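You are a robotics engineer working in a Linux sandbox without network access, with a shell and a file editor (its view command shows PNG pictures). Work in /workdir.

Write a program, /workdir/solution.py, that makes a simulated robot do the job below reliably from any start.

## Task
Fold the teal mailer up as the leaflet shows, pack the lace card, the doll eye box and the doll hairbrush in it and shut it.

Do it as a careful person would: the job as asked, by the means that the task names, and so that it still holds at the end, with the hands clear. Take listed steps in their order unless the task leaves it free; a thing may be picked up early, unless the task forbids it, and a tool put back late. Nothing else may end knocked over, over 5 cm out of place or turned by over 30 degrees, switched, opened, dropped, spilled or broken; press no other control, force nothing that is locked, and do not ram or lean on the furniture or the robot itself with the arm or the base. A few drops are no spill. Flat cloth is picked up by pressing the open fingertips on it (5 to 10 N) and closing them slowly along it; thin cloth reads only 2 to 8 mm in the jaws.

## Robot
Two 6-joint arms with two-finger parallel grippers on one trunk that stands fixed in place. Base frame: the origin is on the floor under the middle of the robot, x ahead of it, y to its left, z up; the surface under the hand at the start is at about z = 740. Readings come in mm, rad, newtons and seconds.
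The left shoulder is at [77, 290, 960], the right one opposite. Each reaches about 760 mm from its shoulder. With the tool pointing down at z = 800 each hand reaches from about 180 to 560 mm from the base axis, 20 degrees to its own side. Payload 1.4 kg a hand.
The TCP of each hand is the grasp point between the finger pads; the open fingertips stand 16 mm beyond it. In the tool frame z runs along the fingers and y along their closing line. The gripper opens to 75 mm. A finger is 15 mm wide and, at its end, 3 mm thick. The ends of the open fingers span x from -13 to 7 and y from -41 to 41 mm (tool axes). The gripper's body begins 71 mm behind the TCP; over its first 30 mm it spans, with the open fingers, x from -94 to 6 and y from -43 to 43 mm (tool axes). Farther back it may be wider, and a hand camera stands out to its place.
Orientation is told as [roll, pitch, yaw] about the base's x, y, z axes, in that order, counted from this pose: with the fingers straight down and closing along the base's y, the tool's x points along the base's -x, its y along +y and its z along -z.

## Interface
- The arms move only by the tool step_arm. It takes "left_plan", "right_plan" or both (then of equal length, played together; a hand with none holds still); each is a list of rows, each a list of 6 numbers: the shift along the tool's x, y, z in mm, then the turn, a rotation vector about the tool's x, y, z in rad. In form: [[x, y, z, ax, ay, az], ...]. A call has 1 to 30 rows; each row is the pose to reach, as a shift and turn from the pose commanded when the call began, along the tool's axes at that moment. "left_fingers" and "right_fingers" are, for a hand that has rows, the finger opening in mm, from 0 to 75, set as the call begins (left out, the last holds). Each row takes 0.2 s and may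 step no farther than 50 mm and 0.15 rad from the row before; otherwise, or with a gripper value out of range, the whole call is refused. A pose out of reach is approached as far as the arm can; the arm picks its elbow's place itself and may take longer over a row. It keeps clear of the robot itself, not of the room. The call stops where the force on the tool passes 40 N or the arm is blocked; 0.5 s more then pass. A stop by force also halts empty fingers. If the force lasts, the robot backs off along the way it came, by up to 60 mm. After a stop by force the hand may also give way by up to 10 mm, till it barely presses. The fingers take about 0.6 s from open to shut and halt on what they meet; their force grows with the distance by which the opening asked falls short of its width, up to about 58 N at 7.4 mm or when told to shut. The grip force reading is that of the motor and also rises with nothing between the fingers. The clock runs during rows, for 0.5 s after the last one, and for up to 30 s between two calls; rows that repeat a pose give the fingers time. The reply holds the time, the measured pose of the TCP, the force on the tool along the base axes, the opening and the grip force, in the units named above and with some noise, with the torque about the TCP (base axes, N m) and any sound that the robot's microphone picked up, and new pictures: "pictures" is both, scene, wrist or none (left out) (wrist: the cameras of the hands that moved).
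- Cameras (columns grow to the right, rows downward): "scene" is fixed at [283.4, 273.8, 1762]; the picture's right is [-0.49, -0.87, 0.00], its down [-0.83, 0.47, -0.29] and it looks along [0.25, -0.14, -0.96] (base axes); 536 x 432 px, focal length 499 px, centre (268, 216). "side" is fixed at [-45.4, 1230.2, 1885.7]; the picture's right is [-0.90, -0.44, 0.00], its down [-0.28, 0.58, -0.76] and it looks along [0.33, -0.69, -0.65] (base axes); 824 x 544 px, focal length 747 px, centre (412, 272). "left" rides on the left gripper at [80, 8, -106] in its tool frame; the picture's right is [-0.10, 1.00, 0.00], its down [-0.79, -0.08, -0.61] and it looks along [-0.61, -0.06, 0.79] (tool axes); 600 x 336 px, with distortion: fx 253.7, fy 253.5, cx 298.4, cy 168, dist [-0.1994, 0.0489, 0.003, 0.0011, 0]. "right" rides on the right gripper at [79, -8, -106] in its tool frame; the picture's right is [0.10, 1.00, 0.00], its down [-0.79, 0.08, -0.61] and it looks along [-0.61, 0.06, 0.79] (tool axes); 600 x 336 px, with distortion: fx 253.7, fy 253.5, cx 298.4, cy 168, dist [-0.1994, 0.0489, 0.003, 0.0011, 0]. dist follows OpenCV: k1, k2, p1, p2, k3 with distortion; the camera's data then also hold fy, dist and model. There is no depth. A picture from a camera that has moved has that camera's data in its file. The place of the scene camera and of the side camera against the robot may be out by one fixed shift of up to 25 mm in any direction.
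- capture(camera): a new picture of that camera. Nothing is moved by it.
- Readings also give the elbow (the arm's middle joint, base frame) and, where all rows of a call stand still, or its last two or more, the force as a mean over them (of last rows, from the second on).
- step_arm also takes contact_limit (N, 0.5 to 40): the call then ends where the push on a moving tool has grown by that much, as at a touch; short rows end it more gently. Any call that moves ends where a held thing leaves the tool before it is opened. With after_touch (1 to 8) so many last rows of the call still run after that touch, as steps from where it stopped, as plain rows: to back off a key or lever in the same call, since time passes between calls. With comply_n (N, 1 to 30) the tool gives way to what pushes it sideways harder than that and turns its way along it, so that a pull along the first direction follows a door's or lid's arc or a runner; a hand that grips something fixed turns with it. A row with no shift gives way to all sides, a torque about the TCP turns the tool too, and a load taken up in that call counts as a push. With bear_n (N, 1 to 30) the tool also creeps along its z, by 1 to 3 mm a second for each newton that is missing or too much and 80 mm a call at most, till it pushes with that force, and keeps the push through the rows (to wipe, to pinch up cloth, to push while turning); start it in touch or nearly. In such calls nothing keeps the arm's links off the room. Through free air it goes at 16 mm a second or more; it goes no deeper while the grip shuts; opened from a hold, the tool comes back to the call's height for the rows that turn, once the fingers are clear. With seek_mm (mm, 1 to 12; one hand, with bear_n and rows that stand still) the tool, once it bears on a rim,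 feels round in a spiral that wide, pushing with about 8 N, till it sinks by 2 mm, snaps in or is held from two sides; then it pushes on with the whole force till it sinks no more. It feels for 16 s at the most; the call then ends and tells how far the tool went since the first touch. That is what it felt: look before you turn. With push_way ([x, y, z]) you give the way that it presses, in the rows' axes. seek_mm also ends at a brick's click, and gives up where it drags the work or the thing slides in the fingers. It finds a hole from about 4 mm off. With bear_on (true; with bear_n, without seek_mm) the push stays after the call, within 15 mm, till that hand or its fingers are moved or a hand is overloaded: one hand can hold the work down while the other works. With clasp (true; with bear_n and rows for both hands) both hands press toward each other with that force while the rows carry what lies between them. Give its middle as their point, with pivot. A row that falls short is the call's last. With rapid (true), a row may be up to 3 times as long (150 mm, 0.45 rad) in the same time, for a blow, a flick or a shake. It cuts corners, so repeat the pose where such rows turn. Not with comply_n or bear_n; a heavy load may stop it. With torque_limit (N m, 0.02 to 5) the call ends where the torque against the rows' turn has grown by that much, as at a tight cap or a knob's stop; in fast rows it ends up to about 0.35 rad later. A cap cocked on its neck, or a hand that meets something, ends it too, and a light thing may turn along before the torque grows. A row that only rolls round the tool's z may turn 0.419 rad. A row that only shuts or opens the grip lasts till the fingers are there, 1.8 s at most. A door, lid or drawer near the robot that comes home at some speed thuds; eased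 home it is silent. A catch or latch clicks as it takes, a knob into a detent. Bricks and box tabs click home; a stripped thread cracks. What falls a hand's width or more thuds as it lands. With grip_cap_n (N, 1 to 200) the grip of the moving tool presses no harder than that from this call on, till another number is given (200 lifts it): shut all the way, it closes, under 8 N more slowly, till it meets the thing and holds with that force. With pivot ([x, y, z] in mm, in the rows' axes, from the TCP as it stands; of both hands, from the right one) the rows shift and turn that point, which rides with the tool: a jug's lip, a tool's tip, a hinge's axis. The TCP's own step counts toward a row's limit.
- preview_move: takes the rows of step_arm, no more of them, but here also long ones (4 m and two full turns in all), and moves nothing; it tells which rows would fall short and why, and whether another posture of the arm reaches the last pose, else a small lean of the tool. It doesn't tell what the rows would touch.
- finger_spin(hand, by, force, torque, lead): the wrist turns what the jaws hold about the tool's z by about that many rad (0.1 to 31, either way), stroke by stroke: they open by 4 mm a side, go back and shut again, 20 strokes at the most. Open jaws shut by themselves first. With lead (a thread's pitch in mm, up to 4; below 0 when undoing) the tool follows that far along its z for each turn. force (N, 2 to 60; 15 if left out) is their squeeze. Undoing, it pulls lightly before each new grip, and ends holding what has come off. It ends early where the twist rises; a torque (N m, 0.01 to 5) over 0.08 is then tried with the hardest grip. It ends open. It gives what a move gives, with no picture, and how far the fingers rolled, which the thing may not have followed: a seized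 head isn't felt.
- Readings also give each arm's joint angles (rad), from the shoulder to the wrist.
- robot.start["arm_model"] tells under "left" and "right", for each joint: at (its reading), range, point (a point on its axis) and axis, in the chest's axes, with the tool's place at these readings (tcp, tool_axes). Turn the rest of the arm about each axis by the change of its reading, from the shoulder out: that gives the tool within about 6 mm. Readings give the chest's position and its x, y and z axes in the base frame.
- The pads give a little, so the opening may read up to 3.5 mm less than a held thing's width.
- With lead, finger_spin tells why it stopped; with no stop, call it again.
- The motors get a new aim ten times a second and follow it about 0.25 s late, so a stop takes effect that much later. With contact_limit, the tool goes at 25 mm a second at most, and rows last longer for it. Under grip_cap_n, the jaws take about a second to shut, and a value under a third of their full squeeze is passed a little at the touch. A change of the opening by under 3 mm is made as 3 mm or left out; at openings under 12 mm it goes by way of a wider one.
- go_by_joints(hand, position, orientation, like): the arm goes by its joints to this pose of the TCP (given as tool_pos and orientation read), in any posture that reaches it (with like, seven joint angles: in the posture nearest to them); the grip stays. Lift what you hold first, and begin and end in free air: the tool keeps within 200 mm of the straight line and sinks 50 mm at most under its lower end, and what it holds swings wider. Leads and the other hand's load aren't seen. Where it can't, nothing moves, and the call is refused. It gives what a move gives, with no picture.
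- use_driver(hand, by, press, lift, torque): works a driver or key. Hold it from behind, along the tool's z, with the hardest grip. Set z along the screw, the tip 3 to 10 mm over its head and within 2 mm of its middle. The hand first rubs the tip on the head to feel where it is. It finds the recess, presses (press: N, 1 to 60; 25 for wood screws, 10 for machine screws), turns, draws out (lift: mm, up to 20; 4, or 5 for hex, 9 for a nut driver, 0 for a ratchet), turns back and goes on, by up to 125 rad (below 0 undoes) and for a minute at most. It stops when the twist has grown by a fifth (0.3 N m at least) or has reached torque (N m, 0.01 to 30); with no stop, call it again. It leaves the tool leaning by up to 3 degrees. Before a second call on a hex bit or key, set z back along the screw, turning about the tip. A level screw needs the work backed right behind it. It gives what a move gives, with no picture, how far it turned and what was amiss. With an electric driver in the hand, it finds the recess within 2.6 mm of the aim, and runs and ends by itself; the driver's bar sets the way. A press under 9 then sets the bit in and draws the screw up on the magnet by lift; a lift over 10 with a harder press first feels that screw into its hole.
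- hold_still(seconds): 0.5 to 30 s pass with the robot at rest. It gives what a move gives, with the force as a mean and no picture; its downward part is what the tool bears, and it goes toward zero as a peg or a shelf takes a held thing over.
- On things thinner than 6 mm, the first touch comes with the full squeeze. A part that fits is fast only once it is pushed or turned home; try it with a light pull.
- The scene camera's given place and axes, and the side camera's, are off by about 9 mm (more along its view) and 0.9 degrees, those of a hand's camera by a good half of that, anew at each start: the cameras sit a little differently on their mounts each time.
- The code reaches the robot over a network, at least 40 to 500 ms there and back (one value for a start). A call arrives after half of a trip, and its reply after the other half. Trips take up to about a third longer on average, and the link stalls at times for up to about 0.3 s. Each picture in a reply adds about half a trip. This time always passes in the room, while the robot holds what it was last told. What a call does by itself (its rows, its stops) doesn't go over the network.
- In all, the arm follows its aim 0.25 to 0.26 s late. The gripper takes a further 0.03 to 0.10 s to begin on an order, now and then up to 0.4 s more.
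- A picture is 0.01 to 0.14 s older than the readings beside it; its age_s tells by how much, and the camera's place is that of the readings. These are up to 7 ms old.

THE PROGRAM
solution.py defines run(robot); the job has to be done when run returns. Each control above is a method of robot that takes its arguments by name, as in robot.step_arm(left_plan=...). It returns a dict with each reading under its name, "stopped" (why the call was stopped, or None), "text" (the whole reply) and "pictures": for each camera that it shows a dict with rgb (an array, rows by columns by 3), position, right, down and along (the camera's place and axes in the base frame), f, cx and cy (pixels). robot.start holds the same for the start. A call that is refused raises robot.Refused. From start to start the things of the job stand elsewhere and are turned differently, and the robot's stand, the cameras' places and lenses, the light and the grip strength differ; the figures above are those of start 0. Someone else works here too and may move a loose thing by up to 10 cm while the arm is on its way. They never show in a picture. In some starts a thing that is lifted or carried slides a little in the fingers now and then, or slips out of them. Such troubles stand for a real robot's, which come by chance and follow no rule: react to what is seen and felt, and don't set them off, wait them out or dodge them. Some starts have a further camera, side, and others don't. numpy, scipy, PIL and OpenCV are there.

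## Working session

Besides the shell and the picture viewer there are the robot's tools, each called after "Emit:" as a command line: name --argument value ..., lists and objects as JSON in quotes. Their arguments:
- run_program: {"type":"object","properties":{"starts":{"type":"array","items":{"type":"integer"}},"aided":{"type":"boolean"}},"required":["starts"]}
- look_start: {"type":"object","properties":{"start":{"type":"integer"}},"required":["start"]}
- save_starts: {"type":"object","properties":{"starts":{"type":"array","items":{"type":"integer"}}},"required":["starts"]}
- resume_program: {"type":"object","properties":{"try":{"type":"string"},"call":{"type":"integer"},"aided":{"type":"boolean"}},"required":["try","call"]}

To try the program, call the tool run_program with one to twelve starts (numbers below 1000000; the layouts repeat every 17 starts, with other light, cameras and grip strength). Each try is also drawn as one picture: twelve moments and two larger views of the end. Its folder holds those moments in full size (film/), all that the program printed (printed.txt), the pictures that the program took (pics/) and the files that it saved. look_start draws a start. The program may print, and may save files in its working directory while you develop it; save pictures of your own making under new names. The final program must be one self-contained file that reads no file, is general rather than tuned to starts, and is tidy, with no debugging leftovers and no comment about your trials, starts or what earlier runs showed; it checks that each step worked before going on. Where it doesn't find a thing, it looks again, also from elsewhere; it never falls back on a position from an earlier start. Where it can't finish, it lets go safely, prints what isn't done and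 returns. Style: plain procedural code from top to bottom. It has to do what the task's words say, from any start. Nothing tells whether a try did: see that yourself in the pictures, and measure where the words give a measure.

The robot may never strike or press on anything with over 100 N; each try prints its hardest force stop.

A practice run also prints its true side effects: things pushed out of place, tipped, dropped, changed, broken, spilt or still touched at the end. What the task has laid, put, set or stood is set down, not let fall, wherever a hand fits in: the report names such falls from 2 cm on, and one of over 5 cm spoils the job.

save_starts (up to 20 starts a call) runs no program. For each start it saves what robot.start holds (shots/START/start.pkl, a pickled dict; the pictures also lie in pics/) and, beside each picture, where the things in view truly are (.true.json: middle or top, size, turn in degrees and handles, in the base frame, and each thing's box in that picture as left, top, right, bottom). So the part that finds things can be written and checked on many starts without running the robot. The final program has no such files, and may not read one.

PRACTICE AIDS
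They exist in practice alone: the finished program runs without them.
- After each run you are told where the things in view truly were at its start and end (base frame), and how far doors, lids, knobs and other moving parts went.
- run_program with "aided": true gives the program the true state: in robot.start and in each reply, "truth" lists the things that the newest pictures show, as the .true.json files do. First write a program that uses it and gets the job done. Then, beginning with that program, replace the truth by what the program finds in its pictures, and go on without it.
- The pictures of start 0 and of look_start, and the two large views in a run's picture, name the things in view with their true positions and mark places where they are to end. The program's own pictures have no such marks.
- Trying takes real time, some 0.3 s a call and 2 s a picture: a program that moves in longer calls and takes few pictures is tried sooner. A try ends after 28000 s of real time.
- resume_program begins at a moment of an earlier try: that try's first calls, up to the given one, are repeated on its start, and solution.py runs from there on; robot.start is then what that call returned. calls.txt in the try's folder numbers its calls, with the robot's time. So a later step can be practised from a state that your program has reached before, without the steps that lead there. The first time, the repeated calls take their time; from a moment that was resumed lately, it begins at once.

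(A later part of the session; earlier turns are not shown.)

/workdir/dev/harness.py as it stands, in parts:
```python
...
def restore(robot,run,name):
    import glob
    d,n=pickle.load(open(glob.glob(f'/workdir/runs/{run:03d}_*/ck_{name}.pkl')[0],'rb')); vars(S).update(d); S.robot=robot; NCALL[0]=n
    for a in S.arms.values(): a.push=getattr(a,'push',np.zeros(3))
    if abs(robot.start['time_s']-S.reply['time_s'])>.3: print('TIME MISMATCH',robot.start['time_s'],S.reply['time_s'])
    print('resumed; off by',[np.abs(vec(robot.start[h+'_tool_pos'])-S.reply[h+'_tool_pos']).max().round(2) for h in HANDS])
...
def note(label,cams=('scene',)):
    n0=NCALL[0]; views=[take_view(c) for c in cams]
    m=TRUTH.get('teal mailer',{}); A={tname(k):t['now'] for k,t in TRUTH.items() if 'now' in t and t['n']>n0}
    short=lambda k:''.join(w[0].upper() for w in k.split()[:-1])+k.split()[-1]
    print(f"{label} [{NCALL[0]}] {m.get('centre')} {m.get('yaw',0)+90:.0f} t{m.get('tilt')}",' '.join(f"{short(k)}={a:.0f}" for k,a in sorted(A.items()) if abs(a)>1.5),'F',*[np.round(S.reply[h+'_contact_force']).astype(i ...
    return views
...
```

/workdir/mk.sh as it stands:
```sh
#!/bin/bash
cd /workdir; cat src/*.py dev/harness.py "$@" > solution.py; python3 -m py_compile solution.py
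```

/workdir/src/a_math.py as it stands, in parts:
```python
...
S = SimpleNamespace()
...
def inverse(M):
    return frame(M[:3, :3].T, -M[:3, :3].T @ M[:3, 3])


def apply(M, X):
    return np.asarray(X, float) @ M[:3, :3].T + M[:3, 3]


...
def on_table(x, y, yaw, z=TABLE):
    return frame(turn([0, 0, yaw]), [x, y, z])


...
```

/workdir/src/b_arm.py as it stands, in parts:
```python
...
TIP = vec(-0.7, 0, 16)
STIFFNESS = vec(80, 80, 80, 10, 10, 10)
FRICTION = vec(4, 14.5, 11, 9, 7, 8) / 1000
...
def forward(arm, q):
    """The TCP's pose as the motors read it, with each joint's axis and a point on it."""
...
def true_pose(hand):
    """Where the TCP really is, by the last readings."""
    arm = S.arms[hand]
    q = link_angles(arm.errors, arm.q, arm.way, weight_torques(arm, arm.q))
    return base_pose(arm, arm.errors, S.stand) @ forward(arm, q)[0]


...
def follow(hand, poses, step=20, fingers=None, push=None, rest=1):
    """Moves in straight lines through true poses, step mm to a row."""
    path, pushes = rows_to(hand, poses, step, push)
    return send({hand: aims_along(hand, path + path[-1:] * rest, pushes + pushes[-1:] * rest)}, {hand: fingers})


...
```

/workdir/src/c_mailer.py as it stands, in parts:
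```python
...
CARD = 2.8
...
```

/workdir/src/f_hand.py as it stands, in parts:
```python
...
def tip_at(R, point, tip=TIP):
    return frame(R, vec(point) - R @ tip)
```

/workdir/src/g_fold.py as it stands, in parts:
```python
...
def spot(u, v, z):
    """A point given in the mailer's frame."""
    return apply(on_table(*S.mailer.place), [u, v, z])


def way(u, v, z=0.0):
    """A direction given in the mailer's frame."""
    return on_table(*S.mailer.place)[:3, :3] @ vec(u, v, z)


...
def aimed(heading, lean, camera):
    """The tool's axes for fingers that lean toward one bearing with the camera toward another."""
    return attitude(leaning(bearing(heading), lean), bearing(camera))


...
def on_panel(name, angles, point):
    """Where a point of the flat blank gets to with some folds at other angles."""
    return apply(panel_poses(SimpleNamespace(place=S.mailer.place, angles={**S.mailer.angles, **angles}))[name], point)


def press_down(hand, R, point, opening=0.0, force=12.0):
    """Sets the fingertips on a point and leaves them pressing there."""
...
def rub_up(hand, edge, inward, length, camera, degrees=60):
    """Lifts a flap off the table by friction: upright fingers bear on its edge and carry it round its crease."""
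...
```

View /workdir/tmp/a.png

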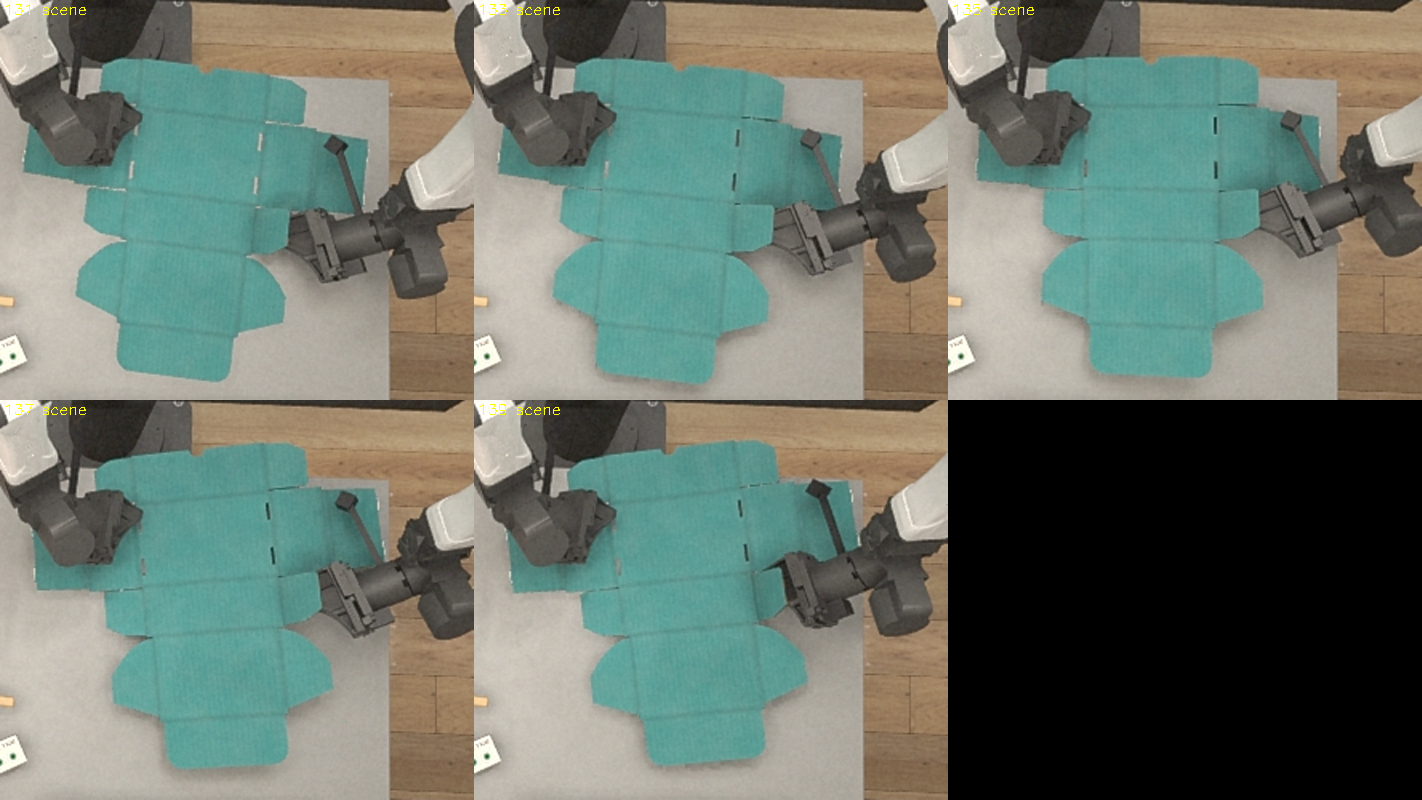

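```bash
cd /workdir && cat >> src/b_arm.py <<'E'


def felt(hand):
    """The force (N) that the fingertips exert, from how far the joints trail their aims."""
    arm = S.arms[hand]
    M, axes, points = forward(arm, arm.q)
    levers = np.cross(axes, apply(M, TIP) - points) / 1000 / (STIFFNESS * FRICTION)[:, None]
    return np.linalg.lstsq(levers, (arm.aim - arm.q) / FRICTION, rcond=None)[0]
E
cat > dev/e7.py <<'E'
def main(robot):
    restore(robot,12,'placed'); h='left'
    press_down('right',aimed(45,25,180),spot(88,-60,CARD),force=15)
    rub_up(h,spot(88,151.5,0),way(0,-1),57,way(-1,0))
    def P(a,R,side=-1,r=42): return tip_at(R,on_panel('left back ear',{'left back ear':a},(88,94.5+r,1.4+side*4.7)))
    def rep(s): note(f'{s} {felt(h)} {apply(inverse(on_table(*S.mailer.place))@true_pose(h),TIP)}',(h,))
    R=aimed(-90,45,180); V=aimed(-90,0,180)
    follow(h,[tip_at(R,spot(88,166,30)),tip_at(R,spot(88,161,5)),tip_at(R,spot(88,137,5))],step=8)
    follow(h,[P(a,R) for a in np.arange(15,71,10)]+[P(80,V),P(90,V),P(100,V)],step=8); rep('up')
    follow(h,[P(115,V)],step=4); rep('up'); follow(h,[P(100,V)],step=4); rep('down')
    follow(h,[P(a,V) for a in np.arange(100,151,10)]+[P(160,V),P(175,V)],step=8); rep('peak')
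    follow(h,[P(a,V) for a in np.arange(170,119,-10)],step=8); rep('down120')
    follow(h,[P(130,V)],step=4); rep('up130')
    follow(h,[P(a,V) for a in np.arange(120,69,-10)],step=8); rep('free')
    follow(h,[P(70,V,r=80),P(120,V,r=80),P(120,V,1)],step=15)
    for A in (75,60,40,20,3):
        follow(h,[P(a,V,1) for a in np.arange(110,A,-10)]+[P(A,V,1)],step=10); rep(f'back to {A}')
        follow(h,[P(a,V,1) for a in np.arange(A,111,10)],step=12); rep('free')
    follow(h,[P(110,V,r=85),tip_at(R,spot(88,170,70)),tip_at(R,spot(88,161,5)),tip_at(R,spot(88,137,5))],step=12)
    for A in (70,110):
        follow(h,[P(a,R) for a in np.arange(15,A+1,5)],step=12); rep(f'fwd {A}')
        follow(h,[P(a,R) for a in np.arange(A,14,-10)],step=12); rep('free')
E
./mk.sh dev/e7.py
```

```text
(no output)
```

Emit:
resume_program --try "012_start5" --call 102 --aided true

```text
start 5: the program ran to its end; ended at 257 s after 58 calls; force stops 0; side effects: mailer back is still touched; picture: runs/013_start5/film.png
truly, at the start (base frame, mm): teal mailer middle [386.0, 19.0, 741.0], turned -92.0 degrees; lace card middle [515.0, -240.0, 748.0], turned 31.0 degrees; teal mailer inside top [390.0, 19.0, 743.0], turned -92.0 degrees; doll eye box middle [673.0, -175.0, 748.0], turned -64.0 degrees; doll hairbrush middle [595.0, -211.0, 748.0], turned -94.0 degrees; teal mailer front wall middle [288.0, 23.0, 741.0], turned to 0.0 degrees (shut 90.0, open 0.0); teal mailer left front ear middle [293.0, 145.0, 741.0], turned to -0.0 degrees (shut 90.0, open 0.0); teal mailer right front ear middle [285.0, -100.0, 741.0], turned to -0.0 degrees (shut 90.0, open 0.0); teal mailer left outer wall middle [391.0, 154.0, 741.0], turned to 0.0 degrees (shut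 90.0, open 0.0); teal mailer right outer wall middle [381.0, -116.0, 741.0], turned to -0.0 degrees (shut 90.0, open 0.0); teal mailer left wall top middle [392.0, 194.0, 741.0], turned to 0.0 degrees (shut 90.0, open 0.0); pinned hair strip middle [335.0, -358.0, 756.0], turned 180.0 degrees; teal mailer back wall middle [484.0, 15.0, 741.0], turned to -0.0 degrees (shut 90.0, open 0.0); pinned hair strip middle [335.0, -646.0, 756.0], turned 0.0 degrees; teal mailer right wall top middle [379.0, -156.0, 741.0], turned to 0.0 degrees (shut 90.0, open 0.0); teal mailer left inner wall middle [393.0, 233.0, 741.0], turned to 0.0 degrees (shut 90.0, open 0.0)
truly, at the end (base frame, mm): teal mailer middle [370.0, 98.0, 742.0], turned -91.0 degrees; lace card middle [515.0, -240.0, 748.0], turned 31.0 degrees; teal mailer inside top [374.0, 98.0, 743.0], turned -91.0 degrees; doll eye box middle [673.0, -175.0, 748.0], turned -64.0 degrees; doll hairbrush middle [595.0, -211.0, 748.0], turned -94.0 degrees; teal mailer left back ear middle [469.0, 206.0, 765.0], turned to 56.2 degrees (shut 90.0, open 0.0); teal mailer right back ear middle [464.0, -27.0, 742.0], turned to 0.1 degrees (shut 90.0, open 0.0); teal mailer back wall middle [468.0, 96.0, 741.0], turned to 0.0 degrees (shut 90.0, open 0.0); teal mailer left outer wall middle [372.0, 233.0, 742.0], turned to 0.1 degrees (shut 90.0, open 0.0); teal mailer left wall top middle [373.0, 273.0, 742.0], turned to -0.0 degrees (shut 90.0, open 0.0); teal mailer right outer wall middle [368.0, -37.0, 742.0], turned to 0.0 degrees (shut 90.0, open 0.0); teal mailer left inner wall middle [374.0, 312.0, 742.0], turned to -0.0 degrees (shut 90.0, open 0.0); teal mailer left lid wing middle [566.0, 209.0, 742.0], turned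 to 0.0 degrees (shut 90.0, open 0.0); teal mailer right lid wing middle [562.0, -20.0, 742.0], turned to 0.1 degrees (shut 90.0, open 0.0); teal mailer lid middle [564.0, 94.0, 741.0], turned to 0.0 degrees (shut 90.0, open 0.0); teal mailer right wall top middle [367.0, -77.0, 742.0], turned to -0.1 degrees (shut 90.0, open 0.0)
truly, parts that move: teal mailer front wall turns from 90 (shut) to 0 (open) degrees: 0 at the start, 0 to 0.1 on the way, 0.1 at the end; teal mailer left front ear turns from 90 (shut) to 0 (open) degrees: -0 at the start, -0 to -0 on the way, 0 at the end; teal mailer right front ear turns from 90 (shut) to 0 (open) degrees: -0 at the start, -0 to -0 on the way, -0 at the end; teal mailer left outer wall turns from 90 (shut) to 0 (open) degrees: 0 at the start, 0 to 0.2 on the way, 0.1 at the end; teal mailer right outer wall turns from 90 (shut) to 0 (open) degrees: -0 at the start, -0 to 0.1 on the way, 0 at the end; teal mailer left wall top turns from 90 (shut) to 0 (open) degrees: 0 at the start, 0 to 0 on the way, -0 at the end; teal mailer back wall turns from 90 (shut) to 0 (open) degrees: -0 at the start, -0 to -0 on the way, 0 at the end; teal mailer right wall top turns from 90 (shut) to 0 (open) degrees: 0 at the start, -0.1 to 0 on the way, -0.1 at the end
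resumed; off by [np.float64(0.1), np.float64(0.1)]
up [-0.5 -0.7  0.5] [86.1 96.5 43. ] [118] [370.0, 98.0, 742.0] -1 t0 LBear=94 F [-7  3  0] [ 0  1 18]
up [-0.3 -1.2 -0.8] [85.9 85.5 41.3] [120] [370.0, 98.0, 742.0] -1 t0 LBear=106 F [-5  3  0] [ 0  0 17]
down [ 0.5 -0.4  1.7] [86.2 93.8 41. ] [122] [370.0, 98.0, 742.0] -1 t0 LBear=97 F [ 5 -1 -1] [ 0  0 17]
peak [-0.2 -0.9 -2.4] [88.2 54.5 10.8] [124] [370.0, 98.0, 742.0] -1 t0 LBear=169 F [-1  3  2] [ 0  0 15]
down120 [-0.2  0.2  2.6] [85.7 79.  37.8] [126] [370.0, 98.0, 742.0] -1 t0 LBear=117 F [ 4 -1 -2] [ 0  1 17]
up130 [-0.1 -0.7 -1.2] [89.1 71.6 37.2] [128] [370.0, 98.0, 742.0] -1 t0 LBear=126 F [-6  2  1] [ 0  0 16]
free [0.5 0.3 1.7] [ 85.7 113.2  37.5] [130] [370.0, 98.0, 742.0] -1 t0 LBear=89 F [ 4 -1 -2] [ 1  0 17]
back to 75 [0.7 0.3 0.7] [ 86.8 101.   41.7] [133] [370.0, 98.0, 742.0] -1 t0 LBear=76 F [ 4 -2 -2] [-1 -1 16]
free [-0.2 -0.3 -0.2] [86.6 78.3 39.6] [135] [370.0, 98.0, 742.0] -1 t0 LBear=76 F [-5  2  0] [-2 -1 17]
back to 60 [0.6 0.4 0.7] [ 87.4 110.8  39.2] [137] [370.0, 98.0, 742.0] -1 t0 LBear=62 F [ 6 -3 -2] [-2 -1 17]
free [ 0.1 -0.4 -0.6] [86.8 74.9 38.7] [139] [370.0, 98.0, 742.0] -1 t0 LBear=69 F [-4  2  1] [-1 -1 17]
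back to 40 [-0.   0.4 -2.2] [ 86.3 123.2  31.9] [141] [370.0, 98.0, 742.0] -1 t0 LBear=43 F [-2 -1  2] [-1 -2 16]
free [ 0.1 -0.3 -0.9] [87.5 74.2 38.6] [143] [370.0, 98.0, 742.0] -1 t0 LBear=69 F [-4  2  0] [-1 -1 16]
back to 20 [-0.2  0.5 -1.9] [ 87.1 131.   19.9] [145] [370.0, 98.0, 742.0] -1 t0 LBear=24 F [-1 -1  3] [-1  0 18]
free [ 0.1 -0.4 -1.5] [88.8 74.  38.8] [147] [370.0, 98.0, 742.0] -1 t0 LBear=55 F [-5  2  1] [-1 -1 16]
back to 3 [-0.2  0.4 -2.3] [ 87.1 135.6   8.2] [149] [370.0, 98.0, 742.0] -1 t0 LBear=7 F [ 0 -2  2] [-1 -1 16]
free [-0.2 -0.2 -0.1] [85.9 78.5 40.2] [151] [370.0, 98.0, 742.0] -1 t0 LBear=37 F [-5  1  0] [-1 -1 16]
fwd 70 [ 0.6 -0.8  0.4] [ 86.5 114.   37.1] [154] [370.0, 98.0, 742.0] -1 t0 LBear=66 F [ 4  2 -2] [-1 -1 16]
free [0.5 0.7 0.3] [ 87.3 135.9  10.2] [156] [370.0, 98.0, 742.0] -1 t0 LBear=56 F [-4 -1  2] [-1 -1 17]
fwd 110 [ 0.2 -1.2  0.2] [86.6 86.7 40.3] [158] [370.0, 98.0, 742.0] -1 t0 LBear=105 F [ 4  2 -1] [-1 -2 16]
free [0.2 0.7 0. ] [ 90.6 136.1  11.1] [160] [370.0, 98.0, 742.0] -1 t0 LBear=56 F [0 1 1] [ 0  0 18]
real 57 cpu 1
```

```bash
cd /workdir; ls; ls src dev runs; wc -l src/*.py dev/*.py
```

```text
__pycache__
dev
mk.sh
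pics
runs
shots
solution.py
src
start0
tmp
dev:
bot.py
e1.py
e2.py
e3.py
e4.py
e5.py
e6.py
e7.py
fit0.py
fit1.py
fit2.py
harness.py
kin.py
lg.py
off.py
show.py
util.py

runs:
002_start5
003_start5
004_start5
005_start5
006_start5
007_start5
008_start5
009_start5
010_start5
011_start5
012_start5
013_start5

src:
a_math.py
b_arm.py
c_mailer.py
d_vision.py
d_vision2.py
e_start.py
f_hand.py
g_fold.py
   86 src/a_math.py
  215 src/b_arm.py
   89 src/c_mailer.py
  219 src/d_vision.py
   33 src/d_vision2.py
   56 src/e_start.py
  148 src/f_hand.py
   99 src/g_fold.py
   37 dev/bot.py
   20 dev/e1.py
    9 dev/e2.py
   12 dev/e3.py
   17 dev/e4.py
   25 dev/e5.py
   13 dev/e6.py
   22 dev/e7.py
   67 dev/fit0.py
   30 dev/fit1.py
   64 dev/fit2.py
   51 dev/harness.py
   43 dev/kin.py
    8 dev/lg.py
   30 dev/off.py
   15 dev/show.py
   23 dev/util.py
 1431 total
```

```bash
cd /workdir; cat src/a_math.py src/b_arm.py src/c_mailer.py
```

```text
"""Folds a roll-end mailer with two arms, packs three things in it and shuts it.

Lengths are in mm and poses are 4 x 4 matrices in the world frame, in which the table top is z = TABLE.
"""
from types import SimpleNamespace

import cv2
import numpy as np
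from scipy.ndimage import map_coordinates
from scipy.sparse.csgraph import dijkstra
from scipy.spatial.distance import cdist
from scipy.spatial.transform import Rotation

TABLE = 740.0
HANDS = ("left", "right")
S = SimpleNamespace()


class Trouble(Exception):
    """A step has failed for good."""


# ---------------------------------------------------------------- geometry

DOWN = np.diag([-1.0, 1.0, -1.0])
UP = np.array([0.0, 0.0, 1.0])


def vec(*x):
    return np.array(x[0] if len(x) == 1 else x, float)


def unit(v):
    v = np.asarray(v, float)
    return v / (np.linalg.norm(v, axis=-1, keepdims=True) + 1e-12)


def turn(rotvec):
    return cv2.Rodrigues(np.asarray(rotvec, float))[0]


def rotvec_of(R):
    return Rotation.from_matrix(R).as_rotvec()


def frame(R, p):
    M = np.eye(4)
    M[:3, :3], M[:3, 3] = R, p
    return M


def inverse(M):
    return frame(M[:3, :3].T, -M[:3, :3].T @ M[:3, 3])


def apply(M, X):
    return np.asarray(X, float) @ M[:3, :3].T + M[:3, 3]


def nudge(x):
    """The pose of a shift x[:3] and a turn x[3:6]."""
    return frame(turn(x[3:6]), x[:3])


def twist_of(M):
    return np.r_[M[:3, 3], rotvec_of(M[:3, :3])]


def on_table(x, y, yaw, z=TABLE):
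    return frame(turn([0, 0, yaw]), [x, y, z])


def squared_up(R):
    u, _, v = np.linalg.svd(R)
    return u @ v


def wrap(angle, period=2 * np.pi):
    return (angle + period / 2) % period - period / 2


def jacobian(f, x, steps):
    r = f(x)
    return r, np.stack([(f(x + np.eye(len(x))[i] * s) - r) / s for i, s in enumerate(steps)], 1)


# ---------------------------------------------------------------- the arms' model

JOINTS = [0, 1, 3, 4, 5, 6]
CHEST = vec(0, 0, 960)
TIP = vec(-0.7, 0, 16)
STIFFNESS = vec(80, 80, 80, 10, 10, 10)
FRICTION = vec(4, 14.5, 11, 9, 7, 8) / 1000
# What is estimated for an arm, as (expected, spread): joint offsets, flex under weight (rad per N m),
# backlash, the place of its base and the place of its camera on the mount.
ARM_GUESS = np.r_[np.zeros(6), vec(0, 0.75, 2.5, 9, 9, 0) / 1000, vec(3, 1.2, 1, 0.8, 1.6, 0.7) / 1000, np.zeros(12)]
ARM_SPREAD = np.r_[vec(10, 15, 15, 20, 25, 45) / 1000, vec(0.01, 0.5, 1, 3, 5, 0.01) / 1000, np.full(6, 0.001),
                   [1, 1, 1, 0.002, 0.002, 0.002], [4, 4, 8, 0.007, 0.007, 0.007]]


def read_pose(reply, hand):
    return frame(Rotation.from_euler("xyz", reply[hand + "_orientation"]).as_matrix() @ DOWN, reply[hand + "_tool_pos"])


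def camera_pose(picture):
    return frame(squared_up(vec([picture["right"], picture["down"], picture["along"]]).T), picture["position"])


def make_arm(start, hand):
    model = start["arm_model"][hand]
    arm = SimpleNamespace(
        at=vec(model["at"])[JOINTS], limits=vec(model["range"])[JOINTS], axes=unit(vec(model["axis"])[JOINTS]),
        points=vec(model["point"])[JOINTS] + CHEST, home=frame(squared_up(vec(model["tool_axes"]).T), model["tcp"] + CHEST),
        mount=inverse(read_pose(start, hand)) @ camera_pose(start["pictures"][hand]),
        errors=ARM_GUESS.copy(), commanded=read_pose(start, hand), opening=start[hand + "_grip_width"])
    arm.q, arm.aim, arm.way, arm.push = arm.at.copy(), arm.at.copy(), np.zeros(6), np.zeros(3)
    return arm


def forward(arm, q):
    """The TCP's pose as the motors read it, with each joint's axis and a point on it."""
    M, axes, points = np.eye(4), np.zeros((6, 3)), np.zeros((6, 3))
    for i in range(6):
        axes[i], points[i] = M[:3, :3] @ arm.axes[i], M[:3, :3] @ arm.points[i] + M[:3, 3]
        R = turn(arm.axes[i] * (q[i] - arm.at[i]))
        M = M @ frame(R, arm.points[i] - R @ arm.points[i])
    return M @ arm.home, axes, points


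def solve_joints(arm, goal, q):
    """Joint angles near q for a pose as the motors read it, and how far they miss it."""
    weights, q = vec(1, 1, 1, 200, 200, 200), np.array(q)
    for _ in range(60):
        M, axes, points = forward(arm, q)
        miss = np.r_[goal[:3, 3] - M[:3, 3], rotvec_of(goal[:3, :3] @ M[:3, :3].T)] * weights
        if np.linalg.norm(miss) < 0.02:
            break
        Jm = np.vstack([np.cross(axes, M[:3, 3] - points).T, axes.T]) * weights[:, None]
        step = np.linalg.solve(Jm.T @ Jm + 20 * np.eye(6), Jm.T @ miss)
        q = np.clip(q + step * min(1, 0.4 / (abs(step).max() + 1e-12)), *arm.limits.T)
    return q, np.linalg.norm(miss)


def weight_torques(arm, q):
    M, axes, points = forward(arm, q)
    links = [(1.47, 2, points[1:3].mean(0)), (0.98, 3, points[2:4].mean(0)), (0.47, 4, points[3:5].mean(0)),
             (0.4, 5, points[5]), (0.7, 6, apply(M, [-44, 0, -90]))]
    lever = np.stack([axes[:, 1], -axes[:, 0], np.zeros(6)], 1)
    torques = np.zeros(6)
    for mass, n, middle in links:
        torques[:n] += 9.81e-3 * mass * ((middle - points[:n]) * lever[:n]).sum(1)
    return torques


def base_pose(arm, errors, stand):
    foot = frame(np.eye(3), arm.points[0])
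    chest = frame(np.eye(3), CHEST)
    return chest @ nudge(stand) @ inverse(chest) @ foot @ nudge(errors[18:24]) @ inverse(foot)


def link_angles(errors, q, way, torques):
    return q + errors[:6] + errors[6:12] * torques - errors[12:18] * way


def true_pose(hand):
    """Where the TCP really is, by the last readings."""
    arm = S.arms[hand]
    q = link_angles(arm.errors, arm.q, arm.way, weight_torques(arm, arm.q))
    return base_pose(arm, arm.errors, S.stand) @ forward(arm, q)[0]


def true_mount(arm):
    return arm.mount @ nudge(arm.errors[24:30])


def motor_angles(hand, goal, near):
    """The motor angles, backlash aside, that bring the TCP to a true pose, and how far they miss it."""
    arm = S.arms[hand]
    q, miss = solve_joints(arm, inverse(base_pose(arm, arm.errors, S.stand)) @ goal, near + arm.errors[:6])
    q = q - arm.errors[:6] - arm.errors[6:12] * weight_torques(arm, q)
    return q, miss + 200 * np.abs(q - np.clip(q, *arm.limits.T)).sum()


# ---------------------------------------------------------------- moving

def call(name, **arguments):
    """Runs a control of the robot and keeps its readings."""
    reply = getattr(S.robot, name)(**arguments)
    if "left_tool_pos" in reply:
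        S.reply = reply
        for hand, arm in S.arms.items():
            arm.q = solve_joints(arm, read_pose(reply, hand), vec(reply[hand + "_joint angles"])[JOINTS])[0]
            arm.way = np.clip((arm.aim - arm.q) / (0.5 * FRICTION), -1, 1)
    return reply


def between(A, B, step, angle=0.1):
    """Even poses from A (left out) to B."""
    w, d = rotvec_of(B[:3, :3] @ A[:3, :3].T), B[:3, 3] - A[:3, 3]
    n = int(max(1, np.ceil(np.linalg.norm(d) / step), np.ceil(np.linalg.norm(w) / angle)))
    return [frame(turn(w * i / n) @ A[:3, :3], A[:3, 3] + d * i / n) for i in range(1, n + 1)]


def send(aims, fingers=None, **options):
    """Plays lists of motor aims, one list a hand, in as many calls as they need."""
    count = max(len(a) for a in aims.values())
    poses = {hand: [] for hand in aims}
    for i in range(count):
        legs = {hand: (poses[hand][-1] if poses[hand] else S.arms[hand].commanded,
                       forward(S.arms[hand], a[min(i, len(a) - 1)])[0]) for hand, a in aims.items()}
        n = max(len(between(A, B, 48, 0.145)) for A, B in legs.values())
        for hand, (A, B) in legs.items():
            w, d = rotvec_of(B[:3, :3] @ A[:3, :3].T), B[:3, 3] - A[:3, 3]
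            poses[hand] += [frame(turn(w * k / n) @ A[:3, :3], A[:3, 3] + d * k / n) for k in range(1, n + 1)]
    for first in range(0, len(next(iter(poses.values()))), 30):
        arguments = dict(options)
        for hand in aims:
            arm, part = S.arms[hand], poses[hand][first:first + 30]
            arguments[hand + "_plan"] = [twist_of(inverse(arm.commanded) @ P).tolist() for P in part]
            arm.commanded, arm.aim = part[-1], solve_joints(arm, part[-1], aims[hand][-1])[0]
            if fingers and fingers.get(hand) is not None:
                arguments[hand + "_fingers"] = arm.opening = float(fingers[hand])
        reply = call("step_arm", **arguments)
        if reply["stopped"]:
            for hand in aims:
                S.arms[hand].commanded, S.arms[hand].aim = read_pose(reply, hand), S.arms[hand].q.copy()
            break
        for hand in aims:
            if f"{hand} hand out of reach" in reply["text"]:
                jump(hand, true_pose(hand))
                raise Trouble(f"the {hand} arm was held back")
    return reply


def aims_along(hand, path, pushes):
    """Motor aims that lead the TCP through true poses in spite of friction and backlash, exerting these forces."""
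    arm = S.arms[hand]
    lash = arm.errors[12:18]
    before, way, aims = arm.q - lash * arm.way, arm.way.copy(), []
    for pose, force in zip(path, pushes):
        q, miss = motor_angles(hand, pose, before)
        if miss > 3:
            raise Trouble(f"the {hand} hand cannot reach {pose[:3, 3].round()}")
        way = np.clip(way + (q - before) / 0.0012, -1, 1)
        M, axes, points = forward(arm, q)
        torques = np.cross(axes, apply(M, TIP) - points) @ force / 1000
        aims.append(np.clip(q + way * (FRICTION + lash) + torques / STIFFNESS, *arm.limits.T))
        before = q
    arm.goal, arm.push = path[-1], pushes[-1]
    return aims


def rows_to(hand, poses, step, push):
    """Poses and forces, row by row, of straight lines through poses; push (N) is one force for all or one for each."""
    arm, path, pushes = S.arms[hand], [], []
    last, last_force = arm.goal, arm.push
    for pose, force in zip(poses, np.broadcast_to(np.zeros(3) if push is None else push, (len(poses), 3))):
        leg = between(last, pose, step, min(0.13, 0.03 + step / 200))
        leg += [pose] * (int(np.linalg.norm(force - last_force) / 2) - len(leg))
        path += leg
        pushes += list(np.linspace(last_force, force, len(leg) + 1)[1:])
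        last, last_force = pose, force
    return path, pushes


def follow(hand, poses, step=20, fingers=None, push=None, rest=1):
    """Moves in straight lines through true poses, step mm to a row."""
    path, pushes = rows_to(hand, poses, step, push)
    return send({hand: aims_along(hand, path + path[-1:] * rest, pushes + pushes[-1:] * rest)}, {hand: fingers})


def settle(hand, within=0.8):
    """Works off what is left between the hand and its goal in free air."""
    arm = S.arms[hand]
    for _ in range(4):
        if np.linalg.norm(true_pose(hand)[:3, 3] - arm.goal[:3, 3]) < within:
            break
        short = motor_angles(hand, arm.goal, arm.q)[0] - (arm.q - arm.errors[12:18] * arm.way)
        pushing = np.sign(short) * (arm.aim - arm.q) > 0.5 * FRICTION
        aim = np.where(pushing, arm.aim + short, arm.q + short + 0.85 * np.sign(short) * FRICTION)
        send({hand: [np.where(abs(short) > 0.001, aim, arm.aim)] * 2})


def jump(hand, pose):
    """Goes to a true pose by the joints, which also makes the commanded pose known."""
    arm = S.arms[hand]
    q = motor_angles(hand, pose, arm.q)[0]
    arm.commanded, arm.aim, arm.goal = forward(arm, q)[0], q, pose
    angles = Rotation.from_matrix(arm.commanded[:3, :3] @ DOWN).as_euler("xyz")
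    return call("go_by_joints", hand=hand, position=arm.commanded[:3, 3].tolist(), orientation=angles.tolist(),
                like=np.insert(q, 2, 0).tolist())




def felt(hand):
    """The force (N) that the fingertips exert, from how far the joints trail their aims."""
    arm = S.arms[hand]
    M, axes, points = forward(arm, arm.q)
    levers = np.cross(axes, apply(M, TIP) - points) / 1000 / (STIFFNESS * FRICTION)[:, None]
    return np.linalg.lstsq(levers, (arm.aim - arm.q) / FRICTION, rcond=None)[0]
# ---------------------------------------------------------------- the mailer's model
# The mailer's frame lies on the table under the middle of its floor: u runs to the lid, v to the left.

CARD = 2.8
HALF_DEPTH, HALF_WIDTH, WALL = 61.5, 98.0, 73.0
SIDES = {"left": 1, "right": -1}


def make_panels():
    """Each panel as it lies in the flat blank: its parent, a point on its crease, its way from there, its outline."""
    def both(half):
        return half + [(u, -v) for u, v in half[::-1]]

    ear = [(62.8, 94.5), (131.7, 94.5), (129.5, 127), (115.8, 151.5), (68, 151.5), (63.5, 149)]
    rows = [("floor", None, (0, 0), (1, 0), both([(-61.5, 98), (61.5, 98)])),
            ("front", "floor", (-61.5, 0), (-1, 0), both([(-61.5, 94.5), (-133.8, 94.5), (-133.8, 11), (-127, 8), (-123, 2)])),
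            ("back", "floor", (61.5, 0), (1, 0), both([(61.5, 94.5), (134.5, 94.5)])),
            ("lid", "back", (134.5, 0), (1, 0), both([(134.5, 87), (253, 87)])),
            ("tuck", "lid", (253, 0), (1, 0), both([(253, 81.8), (300.4, 81.6), (312.5, 76.1), (318.8, 64.2)]))]
    sided = [("front ear", "front", 94.5, [(-u, v) for u, v in ear]), ("back ear", "back", 94.5, ear),
             ("wing", "lid", 87, [(135.5, 87), (246, 87), (223.7, 149.9), (186.8, 149.9), (169.8, 138.1), (153.1, 123.1), (142, 107.4)]),
             ("outer", "floor", 98, [(-62.3, 98), (62.3, 98), (62.3, 171), (-62.3, 171)]),
             ("top", "{} outer", 171, [(-58.5, 171), (58.5, 171), (58.2, 178), (-58.2, 178)]),
             ("inner", "{} top", 178, [(-58.2, 178), (58.2, 178), (55.2, 248.2), (-55.2, 248.2)])]
    for side, s in SIDES.items():
        rows += [(f"{side} {name}", parent.format(side), (0, s * crease), (0, s), [(u, s * v) for u, v in outline])
                 for name, parent, crease, outline in sided]
    panels = {}
    for name, parent, crease, way, outline in rows:
        outline = vec(outline)
        if cv2.contourArea(outline.astype(np.float32), True) < 0:
            outline = outline[::-1]
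        panels[name] = SimpleNamespace(parent=parent, crease=vec(*crease, CARD / 2), axis=np.cross([*way, 0], UP), outline=outline)
    return panels


PANELS = make_panels()
FOLDS = list(PANELS)[1:]


def make_mailer(x, y, yaw):
    return SimpleNamespace(place=vec(x, y, yaw), angles=dict.fromkeys(FOLDS, 0.0))


def panel_poses(mailer):
    """For each panel, the pose that takes its points in the flat blank to the world. Angles are in degrees."""
    poses = {"floor": on_table(*mailer.place)}
    for name in FOLDS:
        panel = PANELS[name]
        R = turn(panel.axis * np.radians(mailer.angles[name]))
        poses[name] = poses[panel.parent] @ frame(R, panel.crease - R @ panel.crease)
    return poses


def inside(outline, points):
    a, b = outline, np.roll(outline, -1, 0)
    x, y = points[:, :1], points[:, 1:2]
    crossing = (a[:, 1] > y) != (b[:, 1] > y)
    return (crossing & (x < a[:, 0] + (y - a[:, 1]) * (b[:, 0] - a[:, 0]) / (b[:, 1] - a[:, 1] + 1e-12))).sum(1) % 2 == 1


def make_rims():
    """Points along the panels' outlines: (panel's number, place, outward normal)."""
    rows = []
    for number, panel in enumerate(PANELS.values()):
        for a, b in zip(panel.outline, np.roll(panel.outline, -1, 0)):
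            length, (du, dv) = np.linalg.norm(b - a), unit(b - a)
            if length > 10:
                rows += [(number, *(a + (b - a) * t / length), 0, dv, -du, 0) for t in np.linspace(3, length - 3, int(length / 5))]
    rows = vec(rows)
    return rows[:, 0].astype(int), rows[:, 1:4], rows[:, 4:7]


RIM_PANEL, RIM_POINT, RIM_NORMAL = make_rims()


def ray_hits(poses, eye, points):
    """For rays from the eye through the points: the share of the way at which each meets each panel (else inf)."""
    shares = np.full((len(points), len(PANELS)), np.inf)
    for number, (name, panel) in enumerate(PANELS.items()):
        back = inverse(poses[name])
        e, p = apply(back, eye), apply(back, points)
        face = CARD if e[2] > CARD / 2 else 0.0
        share = (e[2] - face) / (e[2] - p[:, 2] + 1e-12)
        hit = (share > 0) & inside(panel.outline, e + share[:, None] * (p - e))
        shares[hit, number] = share[hit]
    return shares
```

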